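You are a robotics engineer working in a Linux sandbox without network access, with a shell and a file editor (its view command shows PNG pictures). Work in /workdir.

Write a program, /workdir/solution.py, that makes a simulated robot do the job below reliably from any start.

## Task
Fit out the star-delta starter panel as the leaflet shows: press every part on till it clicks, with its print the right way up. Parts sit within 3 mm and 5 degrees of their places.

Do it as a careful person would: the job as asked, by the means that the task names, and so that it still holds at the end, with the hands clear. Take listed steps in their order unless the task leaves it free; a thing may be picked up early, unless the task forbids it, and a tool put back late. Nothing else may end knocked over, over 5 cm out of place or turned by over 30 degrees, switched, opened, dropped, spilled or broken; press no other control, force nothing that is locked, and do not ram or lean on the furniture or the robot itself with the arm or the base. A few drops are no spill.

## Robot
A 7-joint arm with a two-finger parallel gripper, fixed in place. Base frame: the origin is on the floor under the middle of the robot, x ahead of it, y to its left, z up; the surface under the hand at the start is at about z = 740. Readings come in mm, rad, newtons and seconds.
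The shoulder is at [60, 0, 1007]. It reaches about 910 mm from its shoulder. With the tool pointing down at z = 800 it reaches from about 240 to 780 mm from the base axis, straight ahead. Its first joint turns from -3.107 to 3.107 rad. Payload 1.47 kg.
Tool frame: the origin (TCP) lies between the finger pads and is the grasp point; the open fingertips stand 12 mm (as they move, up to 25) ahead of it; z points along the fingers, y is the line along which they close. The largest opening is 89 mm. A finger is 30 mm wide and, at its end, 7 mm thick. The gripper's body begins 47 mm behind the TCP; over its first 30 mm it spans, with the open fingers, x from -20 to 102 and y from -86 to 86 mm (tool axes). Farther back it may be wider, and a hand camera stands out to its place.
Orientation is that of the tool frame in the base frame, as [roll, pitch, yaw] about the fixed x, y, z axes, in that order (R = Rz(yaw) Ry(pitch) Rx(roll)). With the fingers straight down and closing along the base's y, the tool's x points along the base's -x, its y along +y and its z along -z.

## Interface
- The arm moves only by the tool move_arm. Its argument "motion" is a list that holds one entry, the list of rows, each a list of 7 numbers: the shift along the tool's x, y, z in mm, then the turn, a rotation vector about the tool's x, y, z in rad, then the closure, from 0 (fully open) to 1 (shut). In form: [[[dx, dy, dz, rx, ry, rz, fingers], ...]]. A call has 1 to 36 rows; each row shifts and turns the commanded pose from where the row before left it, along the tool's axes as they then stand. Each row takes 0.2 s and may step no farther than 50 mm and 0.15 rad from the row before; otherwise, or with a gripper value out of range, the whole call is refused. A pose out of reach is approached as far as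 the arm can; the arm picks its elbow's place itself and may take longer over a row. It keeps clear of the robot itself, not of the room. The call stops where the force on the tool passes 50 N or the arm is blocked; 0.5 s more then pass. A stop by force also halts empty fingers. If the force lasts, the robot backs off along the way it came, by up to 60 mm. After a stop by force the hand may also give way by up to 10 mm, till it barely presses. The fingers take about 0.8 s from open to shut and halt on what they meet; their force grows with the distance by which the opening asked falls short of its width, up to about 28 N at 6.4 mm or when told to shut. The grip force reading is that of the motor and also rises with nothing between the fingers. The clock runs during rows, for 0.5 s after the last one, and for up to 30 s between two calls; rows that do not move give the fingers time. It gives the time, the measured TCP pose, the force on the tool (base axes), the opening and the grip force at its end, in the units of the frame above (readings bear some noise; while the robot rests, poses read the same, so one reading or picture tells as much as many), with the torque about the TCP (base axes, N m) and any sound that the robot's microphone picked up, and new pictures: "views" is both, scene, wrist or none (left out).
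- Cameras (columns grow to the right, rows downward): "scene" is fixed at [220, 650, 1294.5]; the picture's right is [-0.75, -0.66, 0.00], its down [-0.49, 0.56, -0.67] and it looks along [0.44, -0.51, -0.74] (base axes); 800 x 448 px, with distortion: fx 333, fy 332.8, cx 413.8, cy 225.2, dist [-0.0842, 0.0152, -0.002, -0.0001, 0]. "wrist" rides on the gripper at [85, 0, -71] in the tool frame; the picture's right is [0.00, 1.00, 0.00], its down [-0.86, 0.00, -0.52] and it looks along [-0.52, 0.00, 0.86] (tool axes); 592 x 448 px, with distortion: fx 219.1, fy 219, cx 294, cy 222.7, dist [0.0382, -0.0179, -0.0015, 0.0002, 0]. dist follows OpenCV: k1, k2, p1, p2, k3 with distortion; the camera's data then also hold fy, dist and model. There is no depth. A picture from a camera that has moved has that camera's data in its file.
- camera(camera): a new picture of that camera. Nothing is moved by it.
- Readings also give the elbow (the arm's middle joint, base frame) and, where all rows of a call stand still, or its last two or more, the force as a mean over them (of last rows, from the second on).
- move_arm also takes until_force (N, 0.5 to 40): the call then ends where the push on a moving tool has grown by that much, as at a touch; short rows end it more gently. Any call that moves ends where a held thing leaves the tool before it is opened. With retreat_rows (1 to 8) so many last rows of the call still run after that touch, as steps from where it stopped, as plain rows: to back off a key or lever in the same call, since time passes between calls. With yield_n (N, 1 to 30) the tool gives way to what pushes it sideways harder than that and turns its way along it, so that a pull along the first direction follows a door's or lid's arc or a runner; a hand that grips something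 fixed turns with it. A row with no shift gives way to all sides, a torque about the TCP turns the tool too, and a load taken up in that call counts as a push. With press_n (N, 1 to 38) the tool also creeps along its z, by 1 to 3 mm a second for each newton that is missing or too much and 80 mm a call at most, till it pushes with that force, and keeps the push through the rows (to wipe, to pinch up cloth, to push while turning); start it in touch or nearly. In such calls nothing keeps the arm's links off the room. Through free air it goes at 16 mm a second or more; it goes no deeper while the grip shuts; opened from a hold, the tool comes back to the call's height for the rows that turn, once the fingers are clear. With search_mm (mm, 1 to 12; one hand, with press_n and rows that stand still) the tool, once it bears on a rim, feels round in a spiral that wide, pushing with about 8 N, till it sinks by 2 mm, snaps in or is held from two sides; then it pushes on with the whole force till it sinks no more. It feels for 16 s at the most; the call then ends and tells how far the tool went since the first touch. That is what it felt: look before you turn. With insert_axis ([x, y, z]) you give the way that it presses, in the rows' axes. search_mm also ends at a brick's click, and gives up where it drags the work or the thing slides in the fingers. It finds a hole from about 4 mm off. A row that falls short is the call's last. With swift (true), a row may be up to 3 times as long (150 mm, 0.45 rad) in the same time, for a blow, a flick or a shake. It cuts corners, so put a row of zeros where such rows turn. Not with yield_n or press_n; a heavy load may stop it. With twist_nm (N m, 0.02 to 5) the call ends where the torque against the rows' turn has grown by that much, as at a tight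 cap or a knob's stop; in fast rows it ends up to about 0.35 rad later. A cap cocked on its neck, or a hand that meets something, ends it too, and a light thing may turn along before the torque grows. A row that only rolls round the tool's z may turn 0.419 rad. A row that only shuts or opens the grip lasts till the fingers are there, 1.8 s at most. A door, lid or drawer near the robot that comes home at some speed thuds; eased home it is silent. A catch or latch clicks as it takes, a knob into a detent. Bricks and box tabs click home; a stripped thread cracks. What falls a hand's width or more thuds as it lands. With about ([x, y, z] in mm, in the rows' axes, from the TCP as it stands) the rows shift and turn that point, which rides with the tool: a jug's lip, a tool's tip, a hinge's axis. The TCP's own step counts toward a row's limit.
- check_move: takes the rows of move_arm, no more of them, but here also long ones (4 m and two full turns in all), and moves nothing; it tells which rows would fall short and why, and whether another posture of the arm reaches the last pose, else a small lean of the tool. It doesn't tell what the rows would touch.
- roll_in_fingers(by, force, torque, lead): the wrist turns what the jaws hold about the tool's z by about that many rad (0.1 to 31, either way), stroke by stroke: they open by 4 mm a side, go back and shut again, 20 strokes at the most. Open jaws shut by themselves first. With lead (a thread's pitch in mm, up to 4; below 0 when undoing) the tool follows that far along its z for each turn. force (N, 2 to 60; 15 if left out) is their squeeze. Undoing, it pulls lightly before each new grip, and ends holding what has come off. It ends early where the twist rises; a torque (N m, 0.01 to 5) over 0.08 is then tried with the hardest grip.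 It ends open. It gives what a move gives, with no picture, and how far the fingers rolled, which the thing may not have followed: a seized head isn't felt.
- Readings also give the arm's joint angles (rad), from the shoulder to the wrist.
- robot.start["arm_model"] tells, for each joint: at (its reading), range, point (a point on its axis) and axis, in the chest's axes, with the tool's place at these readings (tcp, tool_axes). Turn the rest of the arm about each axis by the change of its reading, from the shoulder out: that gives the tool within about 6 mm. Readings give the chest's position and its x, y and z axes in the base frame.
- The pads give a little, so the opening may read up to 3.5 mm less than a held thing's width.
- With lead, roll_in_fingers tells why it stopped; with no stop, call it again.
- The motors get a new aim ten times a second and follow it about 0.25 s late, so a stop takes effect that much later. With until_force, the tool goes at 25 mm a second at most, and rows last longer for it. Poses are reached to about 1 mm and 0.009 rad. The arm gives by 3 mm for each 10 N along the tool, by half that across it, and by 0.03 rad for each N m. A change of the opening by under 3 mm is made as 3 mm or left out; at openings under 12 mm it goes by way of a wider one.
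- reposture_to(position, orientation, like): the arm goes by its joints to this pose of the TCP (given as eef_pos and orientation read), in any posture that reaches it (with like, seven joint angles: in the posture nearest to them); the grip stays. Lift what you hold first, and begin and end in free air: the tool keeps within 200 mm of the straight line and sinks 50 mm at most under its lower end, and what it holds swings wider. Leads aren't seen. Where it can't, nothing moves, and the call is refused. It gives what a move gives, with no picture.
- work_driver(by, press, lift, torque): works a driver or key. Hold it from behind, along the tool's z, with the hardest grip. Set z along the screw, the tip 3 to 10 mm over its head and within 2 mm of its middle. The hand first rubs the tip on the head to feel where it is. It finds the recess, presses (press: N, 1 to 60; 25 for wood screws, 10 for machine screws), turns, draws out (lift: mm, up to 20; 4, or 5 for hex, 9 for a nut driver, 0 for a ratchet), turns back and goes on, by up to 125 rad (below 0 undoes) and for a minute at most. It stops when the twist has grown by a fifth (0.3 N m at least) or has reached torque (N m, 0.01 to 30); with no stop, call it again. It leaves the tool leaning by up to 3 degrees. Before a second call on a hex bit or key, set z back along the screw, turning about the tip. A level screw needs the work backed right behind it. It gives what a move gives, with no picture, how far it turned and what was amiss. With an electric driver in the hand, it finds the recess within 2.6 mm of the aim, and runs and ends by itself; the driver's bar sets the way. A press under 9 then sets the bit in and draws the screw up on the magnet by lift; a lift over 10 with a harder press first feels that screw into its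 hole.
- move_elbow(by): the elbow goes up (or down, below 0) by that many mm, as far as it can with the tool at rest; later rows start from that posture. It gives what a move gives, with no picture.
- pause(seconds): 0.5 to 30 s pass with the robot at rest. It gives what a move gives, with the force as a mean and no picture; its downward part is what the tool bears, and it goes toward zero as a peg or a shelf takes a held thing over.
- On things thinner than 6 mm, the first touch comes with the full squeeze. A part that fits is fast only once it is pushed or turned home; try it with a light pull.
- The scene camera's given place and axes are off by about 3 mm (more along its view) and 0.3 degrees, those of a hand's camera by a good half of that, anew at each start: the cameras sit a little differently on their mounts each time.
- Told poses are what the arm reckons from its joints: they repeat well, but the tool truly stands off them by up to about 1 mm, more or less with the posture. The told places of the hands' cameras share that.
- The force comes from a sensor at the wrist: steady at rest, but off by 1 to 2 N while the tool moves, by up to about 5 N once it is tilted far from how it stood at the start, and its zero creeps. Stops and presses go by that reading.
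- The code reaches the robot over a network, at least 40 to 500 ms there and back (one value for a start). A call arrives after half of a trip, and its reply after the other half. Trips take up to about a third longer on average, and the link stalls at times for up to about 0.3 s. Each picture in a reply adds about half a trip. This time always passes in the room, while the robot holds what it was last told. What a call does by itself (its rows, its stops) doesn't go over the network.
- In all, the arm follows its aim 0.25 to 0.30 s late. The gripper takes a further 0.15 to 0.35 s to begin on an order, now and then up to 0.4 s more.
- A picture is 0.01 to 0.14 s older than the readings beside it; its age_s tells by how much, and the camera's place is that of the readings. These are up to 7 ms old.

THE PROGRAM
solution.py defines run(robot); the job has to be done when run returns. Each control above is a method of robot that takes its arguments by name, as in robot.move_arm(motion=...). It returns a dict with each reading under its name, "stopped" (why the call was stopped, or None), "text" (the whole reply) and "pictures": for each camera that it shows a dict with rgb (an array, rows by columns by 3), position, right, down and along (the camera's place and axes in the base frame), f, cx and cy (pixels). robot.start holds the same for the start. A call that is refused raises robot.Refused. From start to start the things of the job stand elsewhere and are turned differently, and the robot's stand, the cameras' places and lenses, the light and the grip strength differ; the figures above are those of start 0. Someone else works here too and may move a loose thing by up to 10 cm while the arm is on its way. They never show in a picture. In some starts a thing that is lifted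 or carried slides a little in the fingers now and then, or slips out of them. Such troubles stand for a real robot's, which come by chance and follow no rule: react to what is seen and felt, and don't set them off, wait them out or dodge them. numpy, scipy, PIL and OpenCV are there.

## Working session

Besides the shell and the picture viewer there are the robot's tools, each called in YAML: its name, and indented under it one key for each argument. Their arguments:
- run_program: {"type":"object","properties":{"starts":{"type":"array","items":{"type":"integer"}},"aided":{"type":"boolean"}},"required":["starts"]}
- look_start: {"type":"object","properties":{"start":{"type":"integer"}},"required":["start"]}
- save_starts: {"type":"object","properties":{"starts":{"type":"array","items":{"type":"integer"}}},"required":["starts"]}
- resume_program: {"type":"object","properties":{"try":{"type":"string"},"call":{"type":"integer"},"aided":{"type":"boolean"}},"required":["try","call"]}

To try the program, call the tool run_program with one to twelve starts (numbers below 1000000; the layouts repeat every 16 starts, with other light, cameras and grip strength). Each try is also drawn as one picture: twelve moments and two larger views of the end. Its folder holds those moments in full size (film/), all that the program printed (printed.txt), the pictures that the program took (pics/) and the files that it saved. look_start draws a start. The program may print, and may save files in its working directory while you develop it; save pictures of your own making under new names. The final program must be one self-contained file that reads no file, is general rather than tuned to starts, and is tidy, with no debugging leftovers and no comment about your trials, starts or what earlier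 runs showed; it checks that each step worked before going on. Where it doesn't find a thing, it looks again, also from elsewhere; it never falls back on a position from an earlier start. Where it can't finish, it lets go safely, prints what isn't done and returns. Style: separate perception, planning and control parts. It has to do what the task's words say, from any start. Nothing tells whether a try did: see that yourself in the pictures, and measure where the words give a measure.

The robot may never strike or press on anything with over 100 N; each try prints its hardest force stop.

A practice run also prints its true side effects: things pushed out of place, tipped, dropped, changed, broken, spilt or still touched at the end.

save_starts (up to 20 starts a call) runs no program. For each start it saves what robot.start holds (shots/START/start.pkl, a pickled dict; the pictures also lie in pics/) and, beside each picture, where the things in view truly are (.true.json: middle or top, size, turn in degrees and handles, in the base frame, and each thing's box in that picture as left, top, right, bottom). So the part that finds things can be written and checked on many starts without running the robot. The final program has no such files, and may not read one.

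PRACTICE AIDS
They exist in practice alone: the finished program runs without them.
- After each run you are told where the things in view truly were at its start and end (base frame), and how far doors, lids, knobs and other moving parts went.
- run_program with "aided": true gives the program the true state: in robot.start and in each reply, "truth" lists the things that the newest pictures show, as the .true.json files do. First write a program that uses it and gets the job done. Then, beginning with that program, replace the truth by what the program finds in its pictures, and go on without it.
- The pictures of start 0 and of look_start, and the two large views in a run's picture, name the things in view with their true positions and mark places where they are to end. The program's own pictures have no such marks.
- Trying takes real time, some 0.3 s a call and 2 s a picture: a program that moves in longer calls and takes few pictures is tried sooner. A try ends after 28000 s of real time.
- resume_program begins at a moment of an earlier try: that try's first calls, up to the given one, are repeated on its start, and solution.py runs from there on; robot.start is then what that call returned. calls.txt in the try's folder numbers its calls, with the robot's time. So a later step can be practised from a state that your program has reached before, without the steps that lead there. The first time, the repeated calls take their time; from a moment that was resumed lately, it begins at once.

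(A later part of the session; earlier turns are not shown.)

```bash
cd /workdir && cat src/00_head.py src/10_shapes.py src/12_models.py src/14_hand.py src/16_parts.py
```

```text
"""Fits out the star-delta starter panel.

The hand camera surveys the bench. Box models of the panel and the parts are
matched to the pictures. Parts that lie over are stood up, and each part is
then pressed into its seat in the order of the leaflet's steps.

Units are mm, rad and N. Poses are 4 x 4 matrices in the base frame. A part's
own frame has x along the rail, y up its print and z out of the panel, with
the origin in the middle of its underside.
"""
import itertools
from dataclasses import dataclass
from functools import cache, cached_property

import cv2
import numpy as np
from scipy import ndimage
from scipy.optimize import linear_sum_assignment
from scipy.spatial import ConvexHull
from scipy.spatial.transform import Rotation

cv2.setNumThreads(1)

BENCH_Z = 740.0
SHOULDER = np.array([60.0, 0.0, 1007.0])
X, Y, Z = np.eye(3)


# ======================================================================
# Geometry
# ======================================================================

def pose(rotation=None, position=(0.0, 0.0, 0.0)):
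    out = np.eye(4)
    if rotation is not None:
        out[:3, :3] = rotation
    out[:3, 3] = position
    return out


def shift(x=0.0, y=0.0, z=0.0):
    return pose(None, (x, y, z))


def raised(frames, height):
    return shift(z=height) @ frames


def turn(vector):
    """The pose that turns by a rotation vector."""
    return pose(cv2.Rodrigues(np.asarray(vector, float))[0])


def inverse(frame):
    rotation = frame[:3, :3].T
    return pose(rotation, -rotation @ frame[:3, 3])


def carry(frame, points):
    return points @ frame[:3, :3].T + frame[:3, 3]


def turn_vector(rotation):
    return Rotation.from_matrix(rotation[:3, :3]).as_rotvec()


def turn_angle(first, second):
    cosine = (np.sum(first[:3, :3] * second[:3, :3]) - 1) / 2
    return float(np.arccos(np.clip(cosine, -1, 1)))


def turned_about(frame, point, vector):
    """The frame turned by a rotation vector about a point, both in its parent's axes."""
    return shift(*point) @ turn(vector) @ shift(*-np.asarray(point)) @ frame


def blend(first, second, share):
    """The pose part of the way from first to second, straight and by the shortest turn."""
    out = first @ turn(share * turn_vector(first[:3, :3].T @ second[:3, :3]))
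    out[:3, 3] = first[:3, 3] + share * (second[:3, 3] - first[:3, 3])
    return out


def between(first, second, step, angle):
    """Evenly spaced poses after first, up to second."""
    distance = np.linalg.norm(second[:3, 3] - first[:3, 3])
    count = max(1, int(np.ceil(max(distance / step, turn_angle(first, second) / angle))))
    return [blend(first, second, k / count) for k in range(1, count + 1)]


def unit(vectors):
    return vectors / np.maximum(np.linalg.norm(vectors, axis=-1, keepdims=True), 1e-9)


def bearing_of(points):
    """The direction, seen from above, in which points lie from the arm's shoulder."""
    return np.arctan2(points[..., 1] - SHOULDER[1], points[..., 0] - SHOULDER[0])


def radius_of(points):
    return np.linalg.norm(points[..., :2] - SHOULDER[:2], axis=-1)


def pointing_down(position, heading, tilt=0.0):
    """The tool pose with the camera's side toward a heading, and the fingers tilted that way."""
    return shift(*position) @ turn(Z * heading) @ turn(-Y * tilt) @ turn(X * np.pi)


def wrapped(angle):
    return (angle + np.pi) % (2 * np.pi) - np.pi


def spaced(low, high, step):
    """The middles of equal cells, about step wide, from low to high."""
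    count = max(1, int(round((high - low) / step)))
    return low + (np.arange(count) + 0.5) * (high - low) / count


def mesh(*axes):
    return np.stack(np.meshgrid(*axes, indexing="ij"), -1).reshape(-1, len(axes))


# ======================================================================
# Shapes: everything on the bench is a set of painted boxes
# ======================================================================

MAT, GREEN, RED, ORANGE, YELLOW, BLUE, BLACK, SLATE, GREY, WHITE, CREAM, MIXED = range(12)
PRINT_THICKNESS = 0.1


def box(paint, xs, ys, zs, bevel=1.0):
    """A box. Each span is (low, high), or a size about zero. A flat span makes it a print."""
    spans = [(-s / 2, s / 2) if np.isscalar(s) else s for s in (xs, ys, zs)]
    low, high = np.array(spans, float).T
    return low, high, paint, np.broadcast_to(bevel, 3)


def about(middle, size):
    return middle - size / 2, middle + size / 2


def both_sides(paint, xs, ys, zs, bevel=1.0, axis=1):
    """A box and its mirror image along an axis."""
    low, high, paint, bevel = box(paint, xs, ys, zs, bevel)
    other_low, other_high = low.copy(), high.copy()
    other_low[axis], other_high[axis] = -high[axis], -low[axis]
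    return [(low, high, paint, bevel), (other_low, other_high, paint, bevel)]


class Shape:
    """Boxes, with samples of their edges and faces for matching against pictures."""

    def __init__(self, boxes, edge_step=2.0, face_count=300):
        self.low, self.high, self.paint, self.bevel = (np.array(c) for c in zip(*boxes))
        self.flat = (self.high - self.low).min(1) == 0
        self.solid_low, self.solid_high = self.low[~self.flat], self.high[~self.flat]
        self.boxes = np.stack([self.solid_low, self.solid_high], 1)
        self.least, self.most = self.solid_low.min(0), self.solid_high.max(0)
        self.middle, self.size = (self.least + self.most) / 2, self.most - self.least
        self.radius = float(np.linalg.norm(self.size)) / 2
        self.corners = np.concatenate([mesh(*zip(low, high)) for low, high
                                       in zip(self.solid_low, self.solid_high)])
        self._sample_edges(edge_step)
        self._sample_faces(np.sqrt(2 * self.size @ np.roll(self.size, 1) / face_count))

    @cached_property
    def volumes(self):
        return (self.solid_high - self.solid_low).prod(1)

    @cached_property
    def centroid(self):
        return self.volumes @ self.boxes.mean(1) / self.volumes.sum()

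    @cached_property
    def rests(self):
        """The turns in which it can rest on a level top, but for those a half turn about its z away."""
        hull = ConvexHull(self.corners)
        heights = -(hull.equations @ np.r_[self.centroid, 1])
        normals = [-Z]
        for normal, height in zip(hull.equations[:, :3], heights):
            foot = np.r_[self.centroid + (height - 0.01) * normal, 1]
            stable = (hull.equations @ foot).max() < 0
            if stable and normal[:2].min() > -0.01 and (np.array(normals) @ normal).max() < 0.995:
                normals.append(normal)
        return [Rotation.align_vectors([-Z], [normal])[0].as_matrix() for normal in normals]

    def columns(self, axis, step):
        """A grid of lines along an axis: a point on each, and where it enters and leaves the solid."""
        spans = [spaced(low, high, step) for low, high in zip(self.least, self.most)]
        spans[axis] = [0.0]
        points = mesh(*spans)
        within = (points[:, None] > self.solid_low) & (points[:, None] < self.solid_high)
        within = np.delete(within, axis, 2).all(2)
        enter = np.where(within, self.solid_low[:, axis], np.inf).min(1)
        leave = np.where(within, self.solid_high[:, axis], -np.inf).max(1)
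        hit = within.any(1)
        return points[hit], enter[hit], leave[hit]

    def distance(self, points):
        """Distance of points from the solid; below zero inside it."""
        points = points[:, None]
        excess = np.maximum(self.solid_low - points, points - self.solid_high)
        outside = np.sqrt((np.maximum(excess, 0) ** 2).sum(2))
        return (outside + np.minimum(excess.max(2), 0)).min(1)

    def hides(self, points, eye):
        """Whether the solid lies between each point and the eye."""
        way = eye - points
        way = np.where(np.abs(way) < 1e-6, 1e-6, way)[:, None]
        near = (self.solid_low - points[:, None]) / way
        far = (self.solid_high - points[:, None]) / way
        enter, leave = np.minimum(near, far).max(2), np.maximum(near, far).min(2)
        return ((enter < leave) & (leave > 0) & (enter < 1)).any(1)

    def _sample_edges(self, step):
        """Edge points with the normals of their two faces; a print's own normal comes first."""
        rows = []
        for index, (low, high) in enumerate(zip(self.low, self.high)):
            for along, first, second in itertools.permutations(range(3)):
                if self.flat[index] and low[first] != high[first]:
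                    continue
                if not self.flat[index] and first > second or high[along] - low[along] < 4:
                    continue
                inset = 0.8 + self.bevel[index, [first, second]].max()
                places = spaced(low[along] + inset, high[along] - inset, step)
                for side1, side2 in itertools.product((-1, 1), repeat=2):
                    points = np.zeros((len(places), 3))
                    points[:, along] = places
                    points[:, first] = (high if side1 > 0 else low)[first]
                    points[:, second] = (high if side2 > 0 else low)[second]
                    one, two = side1 * np.eye(3)[first], side2 * np.eye(3)[second]
                    bare = self.distance(points + 0.4 * one - 0.8 * two) > 0
                    if not self.flat[index]:
                        bare &= self.distance(points + 0.4 * two - 0.8 * one) > 0
                    rows += [(p, one, two, self.bevel[index, along], index) for p in points[bare]]
        (self.edge_point, self.edge_first, self.edge_second,
         self.edge_bevel, self.edge_box) = (np.array(c) for c in zip(*rows))

    def _sample_faces(self, step):
        """Points on the outer surface, with normal, area and paint."""
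        parts = []
        for index in np.flatnonzero(~self.flat):
            low, high = self.low[index], self.high[index]
            for axis, side in itertools.product(range(3), (-1, 1)):
                spans = [spaced(a, b, step) for a, b in zip(low, high)]
                spans[axis] = [(high if side > 0 else low)[axis]]
                points = mesh(*spans)
                normal = side * np.eye(3)[axis]
                area = np.prod(np.delete(high - low, axis)) / len(points)
                points = points[self.distance(points + 0.3 * normal) > 0]
                paint = np.full(len(points), self.paint[index])
                for other in np.flatnonzero(self.flat):
                    covered = ((points > self.low[other] - PRINT_THICKNESS)
                               & (points < self.high[other] + PRINT_THICKNESS)).all(1)
                    paint[covered] = self.paint[other]
                parts.append((points, np.tile(normal, (len(points), 1)),
                              np.full(len(points), area), paint))
        (self.face_point, self.face_normal,
         self.face_area, self.face_paint) = (np.concatenate(c) for c in zip(*parts))



FOOT_HEIGHT = 5.5
RAIL_WIDTH = 35.0
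RAIL_TOP = 12.8
PLATE_TOP = 4.8
FAR_RAIL, NEAR_RAIL = 62.0, -62.0

# The middles and widths of the slots between the panel's dividers.
SLOTS = {FAR_RAIL: [(-112.8, 54), (-61, 18), (-12, 40), (38, 12), (56, 16), (76, 16), (96, 16),
                    (116, 16), (134, 12)],
         NEAR_RAIL: [(-117.3, 55), (-51.3, 45), (9.6, 45), (70.6, 45), (130.2, 30)]}
TERMINAL_PAINTS = {"yellow": YELLOW, "green": GREEN, "red": RED, "blue": BLUE}


def rail_body(paint, width, length, height):
    """The body of a part, with the two feet that straddle the rail."""
    return [box(paint, width, length, (FOOT_HEIGHT, height)),
            *both_sides(paint, width, (18, length / 2), (0, FOOT_HEIGHT), 0.3)]


def terminal_shape(paint):
    return Shape([*rail_body(paint, 15.7, 58, 34), box(paint, 15.7, 40, (34, 54)),
                  box(WHITE, 12, 8, (54, 54))])


def end_stop_shape():
    return Shape([*rail_body(GREY, 11.7, 52, 20), box(GREY, 11.7, 36, (20, 42))])


def breaker_shape(width):
    return Shape([*rail_body(WHITE, width, 80, 47), box(WHITE, width, 45, (47, 69)),
                  box(BLUE, width - 4, (-13.6, -6.1), (69, 75.8)),
                  box(BLACK, width - 9, (-6.1, 3), (69, 69))])


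def contactor_shape(width, nose_paint, *extras):
    return Shape([*rail_body(BLACK, width, 75, 54), box(nose_paint, width, 42, (54, 80)),
                  *both_sides(WHITE, (width / 2, width / 2), 50, (16, 44), axis=0), *extras])


def overload_shape():
    return Shape([*rail_body(SLATE, 45, 70, 45), box(SLATE, 45, 40, (45, 69)),
                  box(WHITE, 38, (-17.2, -9.1), (69, 69)), box(BLUE, (8.7, 16.4), (7, 14), (69, 69)),
                  box(RED, (8.7, 16.4), (-4.5, 3), (69, 69))])


def base_shape(paint, width):
    return Shape([*rail_body(paint, width, 58, 20), box(paint, width, 36, (20, 28.5)),
                  box(WHITE, width - 9, (-17.8, -13), (28.5, 28.5))])


def timer_shape():
    return Shape([box(BLACK, 27, 20, (0, 7.5)), box(CREAM, 39.7, 48, (7.5, 60), 2),
                  box(WHITE, 19, 19, (60, 66), (1, 1, 4)), box(BLACK, 36, 44, (60, 60))])


def relay_shape():
    return Shape([box(BLACK, 16, 21, (0, 7.3)), box(BLACK, 23.5, 28, (7.3, 12)),
                  box(ORANGE, 23.5, 28, (12, 42), 1.5), box(WHITE, 18.4, 15.6, (42, 42))])


def auxiliary_shape():
    return Shape([box(WHITE, 44, 40, (0, 26)), box(BLACK, 44, 15.6, (26, 31.8), 0.5)])


def panel_shape():
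    boxes = [box(CREAM, 330, 250, (0, PLATE_TOP), 0.3), box(GREY, 294.5, 23.7, (PLATE_TOP, 35.2), 0.3)]
    for y, slots in SLOTS.items():
        across = about(y, RAIL_WIDTH - 0.3)
        boxes.append(box(SLATE, 310, across, (PLATE_TOP, RAIL_TOP), 0))
        sides = [middle + side * (width / 2 + 0.6) for middle, width in slots for side in (-1, 1)]
        sides = [sides[0] - 7, *sides, sides[-1] + 7]
        for left, right in zip(sides[::2], sides[1::2]):
            slope = min(2.8, (right - left) / 2 - 0.4)
            boxes += [box(ORANGE, (left, right), across, (RAIL_TOP, 17), 0),
                      box(ORANGE, (left + slope, right - slope), across, (17, 21.2), 0)]
    boxes += [box(paint, about(x, 14.4), (98.3, 120.1), (PLATE_TOP, PLATE_TOP), 0)
              for (x, _), paint in zip(SLOTS[FAR_RAIL][4:], TERMINAL_PAINTS.values())]
    return Shape(boxes, edge_step=4, face_count=1500)


FULL_OPENING = 89.0
PAD_HALF_WIDTH = 16.0
PAD_LENGTH = 41.0
# The hand's body and its camera, as spans along the tool's x, y and z.
HAND_BODY = [((-23, 23), (-50, 50), (-90, -46)), ((-38, 38), (-50, 50), (-190, -90)),
             ((-61, -37), (-18, 18), (-122, -81)), ((66, 103), (-22, 22), (-80, -62)),
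             ((66, 114), (-22, 22), (-103, -74)), ((30, 85), (-10, 10), (-140, -95))]


def tip_reach(opening):
    """How far the fingertips stand ahead of the TCP: they swing on 55 mm links."""
    return float(np.sqrt(55.0 ** 2 - (opening / 2 - 9) ** 2)) - 30.0


def finger_spans(opening):
    """The boxes of both fingers and their links, as spans along the tool's x, y and z."""
    inner, tip = opening / 2, tip_reach(opening)
    corner = [np.interp(opening, (0, 36, 89), ends) for ends in ((52, 69, 86), (-40, -49, -70))]
    link = np.linspace((inner + 19, tip - 46), corner, 4)
    finger = [((-PAD_HALF_WIDTH, PAD_HALF_WIDTH), (inner, inner + 6.5), (tip - PAD_LENGTH, tip)),
              ((-9, 9), (inner + 6.5, inner + 12.5), (tip - 48, tip - 12)),
              ((-15, 15), (inner + 3, inner + 19), (tip - 56, tip - 40)),
              *[((-9, 9), (inner + 3, y), (corner[1] - 20, z)) for (_, z), (y, _) in itertools.pairwise(link)]]
    return finger + [(xs, (-ys[1], -ys[0]), zs) for xs, ys, zs in finger]


@cache
def hand_boxes(opening):
    """The whole hand, as the low and high corners of boxes in the tool frame."""
    return np.array(finger_spans(opening) + HAND_BODY, float).transpose(0, 2, 1)


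# ======================================================================
# The job: the things on the bench, and the leaflet's steps
# ======================================================================

@dataclass(eq=False)
class Thing:
    """Something on the bench. The hand keeps a berth round it."""
    name: str
    shape: Shape
    pose: np.ndarray = None
    berth: float = 2.5


@dataclass(eq=False)
class Part(Thing):
    """A part to be mounted.

    seat is its place on its host, which is the panel or another part. The
    fingers take it along y with their tips at tip_height. ink lists the
    patches (x span, y span, 1 for light or -1 for dark) by which the print at
    print_height tells its way up; a part with none looks the same both ways.
    """
    step: int = 0
    host: Thing = None
    seat: np.ndarray = None
    tip_height: float = 0.0
    print_height: float = 0.0
    ink: tuple = ()
    print_votes: float = 0.0
    mounted: bool = False
    last_seen: np.ndarray = None

    def forget(self):
        self.last_seen, self.pose = self.middle, None

    @property
    def width(self):
        """Its width where the fingers take it for mounting."""
        return 2 * self.shape.solid_high[self.shape.solid_high[:, 2] > self.tip_height + 1, 1].max()

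    @property
    def place(self):
        return self.host.pose @ self.seat

    @property
    def middle(self):
        return carry(self.pose, self.shape.middle)

    @property
    def upright(self):
        return self.pose[2, 2] > 0.99


def list_parts(panel):
    """The parts in the order of the leaflet's steps."""
    def on_rail(name, step, shape, rail, slot, tip_height, print_height=0.0, ink=()):
        seat = shift(SLOTS[rail][slot][0], rail, RAIL_TOP - FOOT_HEIGHT)
        return Part(name, shape, step=step, host=panel, seat=seat, tip_height=tip_height,
                    print_height=print_height, ink=ink)

    def plugged(name, shape, host, height, tip_height, print_height, ink):
        return Part(name, shape, step=5, host=host, seat=shift(z=height), tip_height=tip_height,
                    print_height=print_height, ink=ink)

    def label_ink(width):
        return ((width - 9, (-17.8, -13), 1),)

    end_stop, small = end_stop_shape(), contactor_shape(44.6, GREY, box(BLUE, 8, 6, (80, 80)))
    contactor_ink = ((36, (-17, -11), -1),)
    timer_base = on_rail("timer base", 3, base_shape(BLACK, 39.7), FAR_RAIL, 2, 20, 28.5, label_ink(40))
    relay_base = on_rail("relay base", 4, base_shape(BLUE, 29.8), NEAR_RAIL, 4, 20, 28.5, label_ink(30))
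    main = on_rail("main contactor", 4, contactor_shape(54.5, WHITE, box(BLUE, 23, 14, (80, 86))),
                   NEAR_RAIL, 0, 54, 80, contactor_ink)
    return [
        *[on_rail(f"{colour} terminal block", 2, terminal_shape(paint), FAR_RAIL, 4 + index, 34)
          for index, (colour, paint) in enumerate(TERMINAL_PAINTS.items())],
        on_rail("left end stop", 2, end_stop, FAR_RAIL, 3, 20),
        on_rail("right end stop", 2, end_stop, FAR_RAIL, 8, 20),
        on_rail("three-pole breaker", 3, breaker_shape(53.8), FAR_RAIL, 0, 47, 72, ((44, (-13, -4), -1),)),
        on_rail("control breaker", 3, breaker_shape(18), FAR_RAIL, 1, 47, 72, ((12, (-13, -4), -1),)),
        timer_base,
        main,
        on_rail("delta contactor", 4, small, NEAR_RAIL, 1, 54, 80, contactor_ink),
        on_rail("star contactor", 4, small, NEAR_RAIL, 2, 54, 80, contactor_ink),
        on_rail("overload relay", 4, overload_shape(), NEAR_RAIL, 3, 45, 69, ((38, (-17, -9), 1),)),
        relay_base,
        plugged("plug-in relay", relay_shape(), relay_base, 21, 16, 42, ()),
        plugged("plug-in timer", timer_shape(), timer_base, 21, 28, 60, ()),
        plugged("auxiliary block", auxiliary_shape(), main, 80, 5, 31.8, ()),
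    ]


LEAFLET_LEAN = turn(X * np.radians(54.2))
LEAFLET_SHEET = Shape([box(MIXED, 426, (0, 290), (-2, 2), 0)], edge_step=6, face_count=1000)
LEAFLET_FOOT = Shape([box(MIXED, 426, (0, 190), (0, 2), 0)], edge_step=6)
```

```bash
cd /workdir && cat src/20_view.py src/22_match.py
```

```text
# ======================================================================
# Perception: pictures
# ======================================================================

# Colours are judged with the mat brought to this colour, as log brightness,
# log red over green and log blue over green. Each paint has a mean and a
# spread for a face that looks up; an upright face is darker.
MAT_COLOUR = np.array([77.0, 120.0, 100.0])
PAINT_COLOURS = {
    MAT: ((4.58, -0.41, -0.17), (0.22, 0.06, 0.05)),
    GREEN: ((4.40, -1.15, -0.57), (0.25, 0.22, 0.10)),
    RED: ((4.35, 1.15, -0.10), (0.25, 0.25, 0.10)),
    ORANGE: ((4.80, 0.41, -0.72), (0.22, 0.07, 0.22)),
    YELLOW: ((4.78, 0.15, -1.45), (0.25, 0.06, 0.25)),
    BLUE: ((4.55, -0.50, 0.52), (0.25, 0.14, 0.13)),
    BLACK: ((3.92, -0.08, -0.03), (0.20, 0.09, 0.07)),
    SLATE: ((4.62, -0.05, -0.02), (0.16, 0.06, 0.05)),
    GREY: ((5.06, -0.05, 0.00), (0.13, 0.05, 0.04)),
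    WHITE: ((5.40, -0.02, -0.02), (0.12, 0.05, 0.04)),
    CREAM: ((5.24, 0.01, -0.10), (0.14, 0.05, 0.04)),
}
SIDE_SHADE, SIDE_SPREAD = 0.37, 1.4
CODE_LOW, CODE_HIGH = np.array([3.0, -1.6, -1.8]), np.array([5.8, 1.5, 0.9])
CODE_COUNTS = np.array([24, 56, 48])
FAR_AWAY = 5000.0


def likeness_table():
    """For each paint, lit or in shade, and each colour code: from 0 (unlike) to 1 (like)."""
    colours = mesh(*[low + (np.arange(count) + 0.5) * (high - low) / count
                     for low, high, count in zip(CODE_LOW, CODE_HIGH, CODE_COUNTS)])
    table = np.ones((MIXED + 1, 2, len(colours)), np.float32)
    for paint, (mean, spread) in PAINT_COLOURS.items():
        for side in (0, 1):
            offsets = (colours - mean + (side * SIDE_SHADE, 0, 0)) / spread
            offsets[:, 0] /= SIDE_SPREAD ** side
            table[paint, side] = 1 / (1 + ((offsets ** 2).sum(1) / 9) ** 2)
    table[MIXED] = 1 - table[MAT, 0]
    return table


LIKENESS = likeness_table()


class View:
    """One picture of the hand camera, free of distortion, and what is expected in it."""

    def __init__(self, picture, tool, opening, mount, gain):
        rotation = np.array([picture["right"], picture["down"], picture["along"]], float).T
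        self.told = pose(Rotation.from_matrix(rotation).as_matrix(), picture["position"])
        self.tool = tool
        self.lens = np.array([[picture["f"], 0, picture["cx"]],
                              [0, picture.get("fy", picture["f"]), picture["cy"]], [0, 0, 1.0]])
        self.height, self.width = picture["rgb"].shape[:2]
        maps = cv2.initUndistortRectifyMap(self.lens, np.array(picture.get("dist", [0.0] * 5), float),
                                           None, self.lens, (self.width, self.height), cv2.CV_32FC1)
        self.rgb = cv2.remap(np.ascontiguousarray(picture["rgb"][..., :3]), *maps,
                             cv2.INTER_CUBIC, borderMode=cv2.BORDER_REPLICATE)
        self.set_mount(mount)
        self.blind = self._hand_mask(opening)
        self.blind |= ((maps[0] < 2) | (maps[0] > self.width - 3) | (maps[1] < 2) | (maps[1] > self.height - 3))
        self.gain = self._mat_gain(gain)
        self.codes = self._colour_codes()
        self.expect([])

    def set_mount(self, mount):
        self.frame = self.told @ mount
        self.eye = self.frame[:3, 3]
        self.matrix = self.lens @ inverse(self.frame)[:3]

    def _hand_mask(self, opening):
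        mask = np.ones((self.height, self.width), np.uint8)
        mask[1:-1, 1:-1] = 0
        for spans in [*finger_spans(opening), ((-22, 24), (-60, 60), (-60, -45))]:
            pixels = np.round(self.project(carry(self.tool, mesh(*spans)))).astype(np.int32)
            cv2.fillConvexPoly(mask, cv2.convexHull(pixels), 1)
        return cv2.dilate(mask, np.ones((7, 7), np.uint8)) > 0

    def _mat_gain(self, former):
        """The gains that bring the mat to its standard colour; the former ones where it is not seen."""
        colours = self.rgb[::3, ::3][~self.blind[::3, ::3]].astype(float)
        red, green, blue = colours.T
        mat = colours[(green > 1.25 * red) & (green < 2.2 * red) & (green > 1.06 * blue) & (green < 1.45 * blue)]
        return MAT_COLOUR / np.median(mat, 0) if len(mat) > 300 else former

    def _colour_codes(self):
        logs = np.log(cv2.GaussianBlur(self.rgb.astype(np.float32), (3, 3), 0.6) * np.float32(self.gain) + 10)
        colours = np.stack([logs.mean(2), logs[..., 0] - logs[..., 1], logs[..., 2] - logs[..., 1]], 2)
        cells = np.clip((colours - CODE_LOW) / (CODE_HIGH - CODE_LOW) * CODE_COUNTS, 0, CODE_COUNTS - 1)
        return np.ravel_multi_index(cells.astype(int).transpose(2, 0, 1), CODE_COUNTS).astype(np.uint16)

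    def expect(self, things):
        """Draws known things: their depth at each pixel, and how well they explain its colour."""
        depth = np.full((self.height, self.width), FAR_AWAY, np.float32)
        paint, side = np.full(depth.shape, MIXED, np.uint8), np.zeros(depth.shape, np.uint8)
        for thing in things:
            for window, hit, distance, face, colour in self._box_hits(thing):
                hit &= distance < depth[window]
                depth[window][hit], paint[window][hit] = distance[hit], colour
                side[window][hit] = np.abs(thing.pose[2, face[hit]]) < 0.5
        self.explained = LIKENESS[paint, side, self.codes].astype(np.float16)
        self.plain = paint != MIXED
        self.depth = np.where(self.blind, 0, depth).astype(np.float16)

    def _box_hits(self, thing):
        """For each box: its part of the picture, the pixels whose rays hit it, where, and on which axis."""
        camera = inverse(thing.pose) @ self.frame
        across = np.float32((np.arange(self.width) - self.lens[0, 2]) / self.lens[0, 0])
        down = np.float32((np.arange(self.height) - self.lens[1, 2]) / self.lens[1, 1])[:, None]
        shape = thing.shape
        for low, high, paint, flat in zip(shape.low, shape.high, shape.paint, shape.flat):
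            low, high = low - flat * PRINT_THICKNESS, high + flat * PRINT_THICKNESS
            corners = carry(thing.pose, mesh(*zip(low, high)))
            pixels = self.project(corners)
            start = np.clip(pixels.min(0), 0, (self.width, self.height)).astype(int)
            end = np.clip(pixels.max(0) + 2, 0, (self.width, self.height)).astype(int)
            if (end <= start).any() or self.distances(corners).max() < 1:
                continue
            enters, leaves = [], []
            for (right, lower, along, eye), least, most in zip(np.float32(camera[:3]), low, high):
                rays = right * across[start[0]:end[0]] + (lower * down[start[1]:end[1]] + along)
                rays[rays == 0] = 1e-7
                first, second = np.float32(least - eye) / rays, np.float32(most - eye) / rays
                enters.append(np.minimum(first, second))
                leaves.append(np.maximum(first, second))
            enter = np.maximum.reduce(enters)
            face = (enters[1] == enter) + 2 * ((enters[2] == enter) & (enters[1] != enter))
            hit = (enter <= np.minimum.reduce(leaves)) & (enter > 0)
            yield np.s_[start[1]:end[1], start[0]:end[0]], hit, enter, face, paint

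    def project(self, points):
        scaled = points @ self.matrix[:, :3].T + self.matrix[:, 3]
        return scaled[..., :2] / np.maximum(scaled[..., 2:], 1.0)

    def distances(self, points):
        return (points - self.eye) @ self.frame[:3, 2]

    def cells(self, pixels):
        """Indices of pixels; those outside the picture fall on its blind border."""
        columns = np.clip(pixels[..., 0] + 0.5, 0, self.width - 1).astype(int)
        return np.clip(pixels[..., 1] + 0.5, 0, self.height - 1).astype(int), columns

    def shows(self, points, margin=3.0):
        """Whether points are in the picture and not behind the hand or an expected thing."""
        distances = self.distances(points)
        return (distances > 35) & (self.depth[self.cells(self.project(points))] > distances - margin)

    def colours(self, pixels):
        pixels = pixels.astype(np.float32)
        return cv2.remap(self.rgb.astype(np.float32), pixels[..., 0], pixels[..., 1],
                         cv2.INTER_LINEAR, borderMode=cv2.BORDER_REPLICATE) * self.gain


# ======================================================================
# Perception: matching a shape by its colours, roughly
# ======================================================================

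COVER_COST = 0.15


def face_samples(shape, frames, view):
    """For each pose and face sample: its area toward the eye, whether it shows, its pixel, and its likeness."""
    frames = np.float32(frames).reshape(-1, 4, 4)
    eyes = ((view.eye - frames[:, :3, 3])[:, None] @ frames[:, :3, :3])[:, 0]
    facing = eyes @ shape.face_normal.T - (shape.face_point * shape.face_normal).sum(1)
    facing /= np.linalg.norm(eyes - shape.middle, axis=1)[:, None]
    used = facing.max(0) > 0
    points = np.float32(np.c_[shape.face_point[used], np.ones(used.sum())])
    scaled = np.float32(view.matrix) @ frames @ points.T
    distance = np.maximum(scaled[:, 2], 1)
    cells = (np.clip(scaled[:, 1] / distance + 0.5, 0, view.height - 1).astype(np.int32) * view.width
             + np.clip(scaled[:, 0] / distance + 0.5, 0, view.width - 1).astype(np.int32))
    sides = np.abs(shape.face_normal[used] @ frames[0, 2, :3]) < 0.5
    like = LIKENESS.take((2 * shape.face_paint[used] + sides) * LIKENESS.shape[2] + view.codes.take(cells))
    return np.maximum(facing[:, used], 0) * shape.face_area[used], view.depth.take(cells) > distance - 3, cells, like


def shown_share(shape, frame, view):
    areas, shown, _, _ = face_samples(shape, frame, view)
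    return float((areas * shown).sum() / areas.sum())


def likeness(shape, frames, view):
    """For each pose: how much the picture has the shape's colours where it shows, from 0 to 1."""
    areas, shown, _, like = face_samples(shape, frames, view)
    return (areas * shown * like).sum(1) / ((areas * shown).sum(1) + 20)


def match(shape, frames, views):
    """For each pose: how much better the shape explains the views than what is expected there.

    Gives that gain and the area seen, both in square mm as a mean over the views.
    """
    gain, area = np.zeros(len(frames)), np.zeros(len(frames))
    for view in views:
        areas, shown, cells, like = face_samples(shape, frames, view)
        areas *= shown
        gain += (areas * (like - view.explained.take(cells) - COVER_COST)).sum(1)
        area += areas.sum(1)
    return gain / max(len(views), 1), area / max(len(views), 1)


def slid(frame, pivot, moves):
    """The frame moved on the bench by each (x, y, turn about a pivot)."""
    cosine, sine = np.cos(moves[:, 2]), np.sin(moves[:, 2])
    changes = np.tile(np.eye(4), (len(moves), 1, 1))
    changes[:, :2, :2] = np.stack([cosine, -sine, sine, cosine], 1).reshape(-1, 2, 2)
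    changes[:, :2, 3] = pivot[:2] - changes[:, :2, :2] @ pivot[:2] + moves[:, :2]
    return changes @ frame


def best_of(shape, frame, moves, views):
    """The best matching of these moves of the frame on the bench, and its gain."""
    frames = slid(frame, carry(frame, shape.middle), moves)
    gains = np.concatenate([match(shape, frames[k:k + 200], views)[0] for k in range(0, len(frames), 200)])
    return frames[gains.argmax()], float(gains.max())


def climb(shape, frame, views, step=5.0):
    """Slides and turns the shape on the bench, in ever finer steps, while it matches better."""
    moves = mesh(*[(0, -1, 1)] * 3) * (1, 1, 1.3 / shape.radius)
    for _ in range(16):
        former = frame
        frame, gain = best_of(shape, frame, step * moves, views)
        if np.allclose(frame, former):
            step /= 2
            if step < 0.8:
                break
    return frame, gain


def resting(shape, rotation, place, height=BENCH_Z):
    """The pose of a shape, so turned, that rests at a height with its middle over a place."""
    middle = rotation @ shape.middle
    return pose(rotation, (place[0] - middle[0], place[1] - middle[1],
                           height - (shape.corners @ rotation[2]).min()))


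def views_of(point, views, count=4):
    """The nearest views that show a point."""
    showing = [view for view in views if view.shows(point + mesh((-15, 15), (-15, 15), (0,)), 30).all()]
    return sorted(showing, key=lambda view: np.linalg.norm(view.eye - point))[:count]


# ======================================================================
# Perception: fitting a shape to its edges, finely
# ======================================================================

ON_BENCH = np.array([20.0, 20.0, 1e-3, 1e-5, 1e-5, 0.5])
EDGE_NOISE = 2.0


def outline(shape, frame, view):
    """The shape's outlines and print borders that the view shows.

    Gives their points, and the outward normals of the planes through edge and
    eye, in the base frame.
    """
    eye = carry(inverse(frame), view.eye)
    sight = unit(eye - shape.edge_point)
    first, second = (sight * shape.edge_first).sum(1), (sight * shape.edge_second).sum(1)
    flat = shape.flat[shape.edge_box]
    index = np.flatnonzero(np.where(flat, first > 0.25, first * second < 0))
    one, two, flat = shape.edge_first[index], shape.edge_second[index], flat[index, None]
    outward = unit(np.cross(np.cross(one, two), sight[index]))
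    outward *= np.sign((outward * np.where(flat, two, one + two)).sum(1))[:, None]
    cut = np.where(((outward * (one - two)).sum(1) < 0)[:, None], one, two)
    points = shape.edge_point[index] - np.where(flat, 0, shape.edge_bevel[index, None] * cut)
    clear = ~shape.hides(shape.edge_point[index] + 0.3 * np.where(flat, one, outward), eye)
    points, outward = carry(frame, points), outward @ frame[:3, :3].T
    two_pixels = 2 * view.distances(points)[:, None] / view.lens[0, 0] * outward
    clear &= view.shows(points + two_pixels, 8) & view.shows(points - two_pixels, 8)
    return points[clear], outward[clear]


def edge_offsets(view, points, outward, reach):
    """How far outward of each point the picture has an edge (px), px per mm, and how clear it is."""
    pixels = view.project(points)
    normal = unit((outward @ view.frame[:3, :3])[:, :2])
    scale = ((view.project(points + 0.1 * outward) - pixels) * normal).sum(1) / 0.1
    steps = np.arange(-reach - 1.5, reach + 1.6, 0.5)
    line = pixels[:, None] + steps[None, :, None] * normal[:, None]
    along = normal[:, None, ::-1] * [1, -1]
    profile = view.colours(np.concatenate([line - along, line, line + along]))
    profile = profile.reshape(3, len(points), len(steps), 3).mean(0)
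    slope = np.linalg.norm(profile[:, 2:] - profile[:, :-2], axis=2)
    steps = steps[1:-1]
    peak = (slope[:, 1:-1] >= slope[:, :-2]) & (slope[:, 1:-1] >= slope[:, 2:])
    merit = peak * np.sqrt(slope[:, 1:-1]) * np.exp(-0.5 * (steps[1:-1] / reach) ** 2)
    best = merit.argmax(1) + 1
    before, top, after = (slope[np.arange(len(points)), best + k] for k in (-1, 0, 1))
    found = steps[best] + 0.25 * (before - after) / np.minimum(before - 2 * top + after, -1e-3)
    clarity = (merit.max(1) > 0) * top ** 2 / (top ** 2 + 12.0 ** 2)
    return np.clip(found, -reach - 1, reach + 1), scale, clarity


def edge_equations(shape, frame, view, reach, pivot):
    """Per edge sample: px per unit of shift and of turn about a pivot, the offset, and a weight."""
    points, outward = outline(shape, frame, view)
    if len(points) == 0:
        return np.zeros((0, 6)), np.zeros(0), np.zeros(0)
    offsets, scale, clarity = edge_offsets(view, points, outward, reach)
    slopes = np.hstack([outward, np.cross(points - pivot, outward)]) * scale[:, None]
    return slopes, offsets, clarity / (1 + (offsets / (0.35 * reach)) ** 2) ** 2 / EDGE_NOISE ** 2


def fit_edges(shape, frame, views, spread=ON_BENCH, axes=np.eye(3), reaches=(4, 3, 2, 2)):
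    """The pose that best fits the edges, and the share of the outline that lies on an edge.

    spread tells how far the pose may be off, as shifts along the axes and turns about them.
    """
    basis = np.kron(np.eye(2), axes) * spread
    total, share = np.zeros(6), 0.0
    for reach in reaches:
        pivot = carry(frame, shape.middle)
        equations = [edge_equations(shape, frame, view, reach, pivot) for view in views]
        slopes, offsets, weights = (np.concatenate(column) for column in zip(*equations))
        slopes = slopes @ basis
        change = np.linalg.solve(slopes.T @ (slopes * weights[:, None]) + np.eye(6),
                                 slopes.T @ (weights * offsets) - total)
        total += change
        move = basis @ change
        frame = shift(*move[:3]) @ turned_about(frame, pivot, move[3:])
        share = float(((np.abs(offsets) < 1.2) & (weights > 0.01)).sum() / max(len(offsets), 20))
    return frame, share
```

```bash
cd /workdir && cat src/24_scene.py src/26_print.py src/28_state.py
```

```text
# ======================================================================
# Perception: the scene
# ======================================================================

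MAP_STEP = 4.0
MAP_X, MAP_Y = np.arange(-450, 1150, MAP_STEP), np.arange(-1100, 1100, MAP_STEP)
MOUNT_SPREAD = np.array([2.0, 2.0, 3.0, 0.004, 0.004, 0.004])


def paint_map(views, paint, height):
    """How much each cell of the bench looks like a paint at that height, as a mean over the views."""
    points = mesh(MAP_X, MAP_Y, (height,))
    total, count = np.zeros(len(points)), np.zeros(len(points))
    for view in views:
        shown = np.flatnonzero(view.shows(points))
        total[shown] += LIKENESS[paint, 0][view.codes[view.cells(view.project(points[shown]))]]
        count[shown] += 1
    return (total / np.maximum(count, 1)).reshape(len(MAP_X), len(MAP_Y))


def find_bench(views):
    """The green mat, as a rectangle."""
    mat = ndimage.binary_opening(paint_map(views, MAT, BENCH_Z) > 0.5, iterations=2)
    labels, _ = ndimage.label(mat)
    rows, columns = np.nonzero(mat & (np.bincount(labels.ravel())[labels] > 2000))
    if len(rows) == 0:
        return None
    middle, size, degrees = cv2.minAreaRect(np.float32(np.c_[MAP_X[rows], MAP_Y[columns]]))
    return Thing("bench", Shape([box(MAT, *size, (-30, 0))], edge_step=200),
                 shift(*middle, BENCH_Z) @ turn(Z * np.radians(degrees)))


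def find_panel(shape, views):
    """The panel's pose, searched round the place with the most orange: its dividers."""
    orange = ndimage.uniform_filter(paint_map(views, ORANGE, BENCH_Z + 18), 60)
    row, column = np.unravel_index(ndimage.gaussian_filter(orange, 10).argmax(), orange.shape)
    frame = shift(MAP_X[row], MAP_Y[column], BENCH_Z)
    views = views_of(frame[:3, 3], views, 3)
    offsets = np.arange(-60, 61, 20)
    frame, _ = best_of(shape, frame, mesh(offsets, offsets, np.radians(np.arange(0, 180, 9))), views)
    frame, _ = max((climb(shape, frame @ turn(Z * flip), views, 8) for flip in (0, np.pi)), key=lambda f: f[1])
    frame, share = fit_edges(shape, frame, views)
    return frame if share > 0.3 else None


def fit_mount(panel, views, mount):
    """Fits the panel's pose together with the camera's place on the hand, and gives the latter."""
    spread = np.r_[20, 20, 0.3, 1e-3, 1e-3, 0.1, MOUNT_SPREAD]
    for reach in (5, 4, 3, 2, 2):
        pivot = panel.pose[:3, 3]
        prior = np.r_[0, 0, pivot[2] - BENCH_Z, np.cross(Z, panel.pose[:3, 2])[:2], 0,
                      mount[:3, 3], turn_vector(mount)]
        normal, pull = np.diag(spread ** -2), -prior / spread ** 2
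        for view in views:
            slopes, offsets, weights = edge_equations(panel.shape, panel.pose, view, reach, pivot)
            shifts, turns = slopes[:, :3], slopes[:, 3:] + np.cross(pivot - view.eye, slopes[:, :3])
            slopes = np.hstack([slopes, -shifts @ view.frame[:3, :3], -turns @ view.frame[:3, :3]])
            normal += slopes.T @ (slopes * weights[:, None])
            pull += slopes.T @ (weights * offsets)
        change = np.linalg.solve(normal, pull)
        panel.pose = shift(*change[:3]) @ turned_about(panel.pose, pivot, change[3:6])
        mount = mount @ shift(*change[6:9]) @ turn(change[9:])
        for view in views:
            view.set_mount(mount)
    return mount


def find_leaflet(panel, views):
    """The sheet and the foot of the leaflet, which stands behind the panel."""
    frame = panel.pose @ shift(y=260) @ LEAFLET_LEAN
    views = [view for view in views if match(LEAFLET_SHEET, frame[None], [view])[1][0] > 8000]
    offsets = np.arange(-150, 151, 30)
    frame, _ = best_of(LEAFLET_SHEET, frame, mesh(offsets, offsets, np.radians(np.arange(-20, 21, 8))), views)
    frame, _ = climb(LEAFLET_SHEET, frame, views, 12)
    frame, _ = fit_edges(LEAFLET_SHEET, frame, views, reaches=(6, 4, 3))
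    return [Thing("leaflet", LEAFLET_SHEET, frame, 4),
            Thing("leaflet's foot", LEAFLET_FOOT, frame @ inverse(LEAFLET_LEAN), 2)]


def odd_spots(bench, views):
    """The middles of patches of the bench where all views show something other than what is expected."""
    points = mesh(MAP_X, MAP_Y, (BENCH_Z + 7,))
    inside = np.flatnonzero((np.abs(carry(inverse(bench.pose), points)[:, :2]) < bench.shape.most[:2] - 4).all(1))
    best, count = np.zeros(len(points)), np.zeros(len(points))
    for view in views:
        shown = inside[view.shows(points[inside], 12)]
        cells = view.cells(view.project(points[shown]))
        best[shown] = np.maximum(best[shown], view.explained[cells] * view.plain[cells])
        count[shown] += view.plain[cells]
    odd = ((best < 0.4) & (count > 0)).reshape(len(MAP_X), len(MAP_Y))
    depth = ndimage.gaussian_filter(ndimage.distance_transform_edt(ndimage.binary_closing(odd)), 1.2)
    spots = []
    while depth.max() > 1.1 and len(spots) < 40:
        row, column = np.unravel_index(depth.argmax(), depth.shape)
        spots.append(np.array([MAP_X[row], MAP_Y[column], BENCH_Z + 15]))
        depth[np.hypot((MAP_X - MAP_X[row])[:, None], MAP_Y - MAP_Y[column]) < 50] = 0
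    return spots


def guesses_at(spot, shapes, views):
    """For each shape, its best pose on the bench near a spot and the gain of that pose."""
    places = np.array([(0, 0), (9, 0), (-9, 0), (0, 9), (0, -9)])
    moves = np.array([(x, y, angle) for x, y in places for angle in np.radians(np.arange(0, 360, 20))])
    rough = [(shape, *best_of(shape, resting(shape, rest, spot), moves, views))
             for shape in shapes for rest in shape.rests]
    highest = max(gain for _, _, gain in rough)
    guesses = {shape: (None, 0.0) for shape in shapes}
    for shape, frame, gain in rough:
        if gain > max(0.55 * highest, 0):
            frame, gain = climb(shape, frame, views)
            flipped = frame @ turn(Z * np.pi)
            flipped = resting(shape, flipped[:3, :3], carry(frame, shape.middle))
            guesses[shape] = max(guesses[shape], (frame, gain), best_of(shape, flipped, np.zeros((1, 3)), views),
                                 key=lambda guess: guess[1])
    return guesses


def agreement(thing, views):
    """How well the thing explains the views, from about 0.8 where it is to -1 over bare mat."""
    gain, area = match(thing.shape, thing.pose[None], views)
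    return float(gain[0] / max(area[0], 100))


def find_parts(lost, known, views):
    """Gives poses to the lost parts that the views show. The first known thing is the bench."""
    for view in views:
        view.expect(known)
    shapes = list(dict.fromkeys(part.shape for part in lost))
    spots = [(spot, views_of(spot, views)) for spot in odd_spots(known[0], views)]
    guesses = [guesses_at(spot, shapes, near) for spot, near in spots]
    gains = np.array([[guess[part.shape][1] for guess in guesses] for part in lost]).reshape(len(lost), -1)
    pairs = sorted(zip(*linear_sum_assignment(gains, maximize=True)), key=lambda pair: -gains[pair])
    found = []
    for row, column in pairs:
        part, near = lost[row], spots[column][1]
        frame, _ = guesses[column][part.shape]
        if frame is None or agreement(Thing("", part.shape, frame), near) < 0.2:
            continue
        points = carry(frame, part.shape.face_point)
        if any(other.shape.distance(carry(inverse(other.pose), points)).min() < -4 for other in found):
            continue
        part.pose, _ = fit_edges(part.shape, frame, near, reaches=(2.5, 2, 2))
        found.append(part)
    return found


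# ======================================================================
# Perception: which way up a print is
# ======================================================================

def print_score(part, frame, view):
    """From 1 where the part's print stands as its pose has it, to -1 where it is upside down."""
    if not part.ink:
        return 1.0
    half = np.max([np.abs(np.r_[box(0, xs, ys, 0)[:2]]).reshape(2, 3).max(0) for xs, ys, _ in part.ink], 0)
    points = mesh(spaced(-half[0], half[0], 0.5), spaced(-half[1], half[1], 0.5), (part.print_height,))
    model = np.zeros(len(points))
    for xs, ys, tone in part.ink:
        low, high = box(0, xs, ys, 0)[:2]
        model[((points > low) & (points < high))[:, :2].all(1)] = tone
    seen = np.log(view.colours(view.project(carry(frame, points))[None])[0, :, 0] + 10)
    model, seen = model - model[::-1], seen - seen[::-1]
    return float(unit(model) @ unit(seen))


# ======================================================================
# Perception: what is known of the bench
# ======================================================================

# How far a pose may be off, as shifts and turns: for a part that may lean on something,
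# for the panel as the hand camera sees it, and along the tool's axes for a part in the fingers.
LEANING = np.array([3.0, 3.0, 2.0, 0.06, 0.06, 0.1])
AS_SEEN = np.array([2.0, 2.0, 1.0, 0.003, 0.003, 0.006])
HELD_FIRM = np.array([2.0, 0.5, 0.4, 0.003, 0.004, 0.005])
HELD_LOOSE = np.array([4.0, 0.5, 4.0, 0.003, 0.1, 0.005])
HALF_TURN = turn(Z * np.pi)


class Scene:
    def __init__(self):
        self.mount, self.gain = np.eye(4), np.ones(3)
        self.bench, self.leaflet = None, []
        self.panel = Thing("panel", panel_shape(), berth=1.0)
        self.parts = list_parts(self.panel)

    @property
    def loose(self):
        return [part for part in self.parts if part.pose is not None and not part.mounted]

    @property
    def lost(self):
        return [part for part in self.parts if part.pose is None]

    def obstacles(self, without=None):
        return [thing for thing in (self.panel, *self.leaflet, *self.parts)
                if thing.pose is not None and thing is not without]

    def background(self, without=None):
        return [self.bench, *self.obstacles(without)]

    def view(self, picture, tool, opening):
        view = View(picture, tool, opening, self.mount, self.gain)
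        self.gain = view.gain
        return view

    def find_fixtures(self, views):
        """Finds the bench, the panel and the leaflet. Tells whether they were seen."""
        self.bench = find_bench(views)
        if self.bench is None:
            return False
        for view in views:
            view.expect([self.bench])
        self.panel.pose = find_panel(self.panel.shape, views)
        if self.panel.pose is None:
            return False
        self.calibrate(views, views)
        if fit_edges(self.panel.shape, self.panel.pose, views)[1] < 0.65:
            self.panel.pose = None
            return False
        self.leaflet = find_leaflet(self.panel, views)
        return True

    def calibrate(self, panel_views, views):
        self.mount = fit_mount(self.panel, panel_views, self.mount)
        for view in views:
            view.set_mount(self.mount)
            view.expect([self.bench, self.panel])

    def find_lost(self, views):
        while self.lost and find_parts(self.lost, self.background(), views):
            pass

    def review(self, view, point):
        """Fits the loose parts round a point anew, and forgets those that are no longer there."""
        for part in sorted(self.loose, key=lambda part: np.linalg.norm(part.middle - point)):
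            if np.linalg.norm(part.middle - point) > 190:
                break
            view.expect(self.background(without=part))
            if shown_share(part.shape, part.pose, view) < 0.5:
                continue
            frame, share = max((fit_edges(part.shape, start, [view], reaches=(3, 2, 2))
                                for start in (part.pose, climb(part.shape, part.pose, [view], 3)[0])),
                               key=lambda fit: fit[1])
            if self.panel.shape.distance(carry(inverse(self.panel.pose) @ frame, part.shape.face_point)).min() < 1:
                frame, share = fit_edges(part.shape, frame, [view], LEANING, reaches=(3, 2, 2))
            if share < 0.25 or likeness(part.shape, frame, view) < 0.3:
                part.forget()
            else:
                part.pose = frame

    def in_hand(self, view, part, grip):
        """The tool's pose in the frame of the part that it holds, and how well that fits the picture."""
        view.expect([])
        frame, axes = view.tool @ inverse(grip), view.tool[:3, :3]
        firm = fit_edges(part.shape, frame, [view], HELD_FIRM, axes, (3, 2, 2))
        slides = [view.tool @ shift(x, 0, z) @ turn(Y * angle) @ inverse(grip) for x, z, angle
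                  in mesh(np.arange(-12, 13, 3), np.arange(-6, 19, 3), np.radians(np.arange(-24, 25, 6)))]
        start = slides[likeness(part.shape, np.array(slides), view).argmax()]
        loose = max((fit_edges(part.shape, each, [view], HELD_LOOSE, axes, (4, 3, 2, 2)) for each in (frame, start)),
                    key=lambda fit: fit[1])
        frame, share = loose if loose[1] > firm[1] + 0.06 else firm
        return inverse(frame) @ view.tool, share

    def host_as_seen(self, view, part):
        """The pose of a part's host in this picture, so that errors of the arm and the camera drop out."""
        view.expect([other for other in self.parts if other.pose is not None])
        frame, _ = fit_edges(self.panel.shape, self.panel.pose, [view], AS_SEEN, reaches=(3, 2, 2))
        return frame @ inverse(self.panel.pose) @ part.host.pose
```

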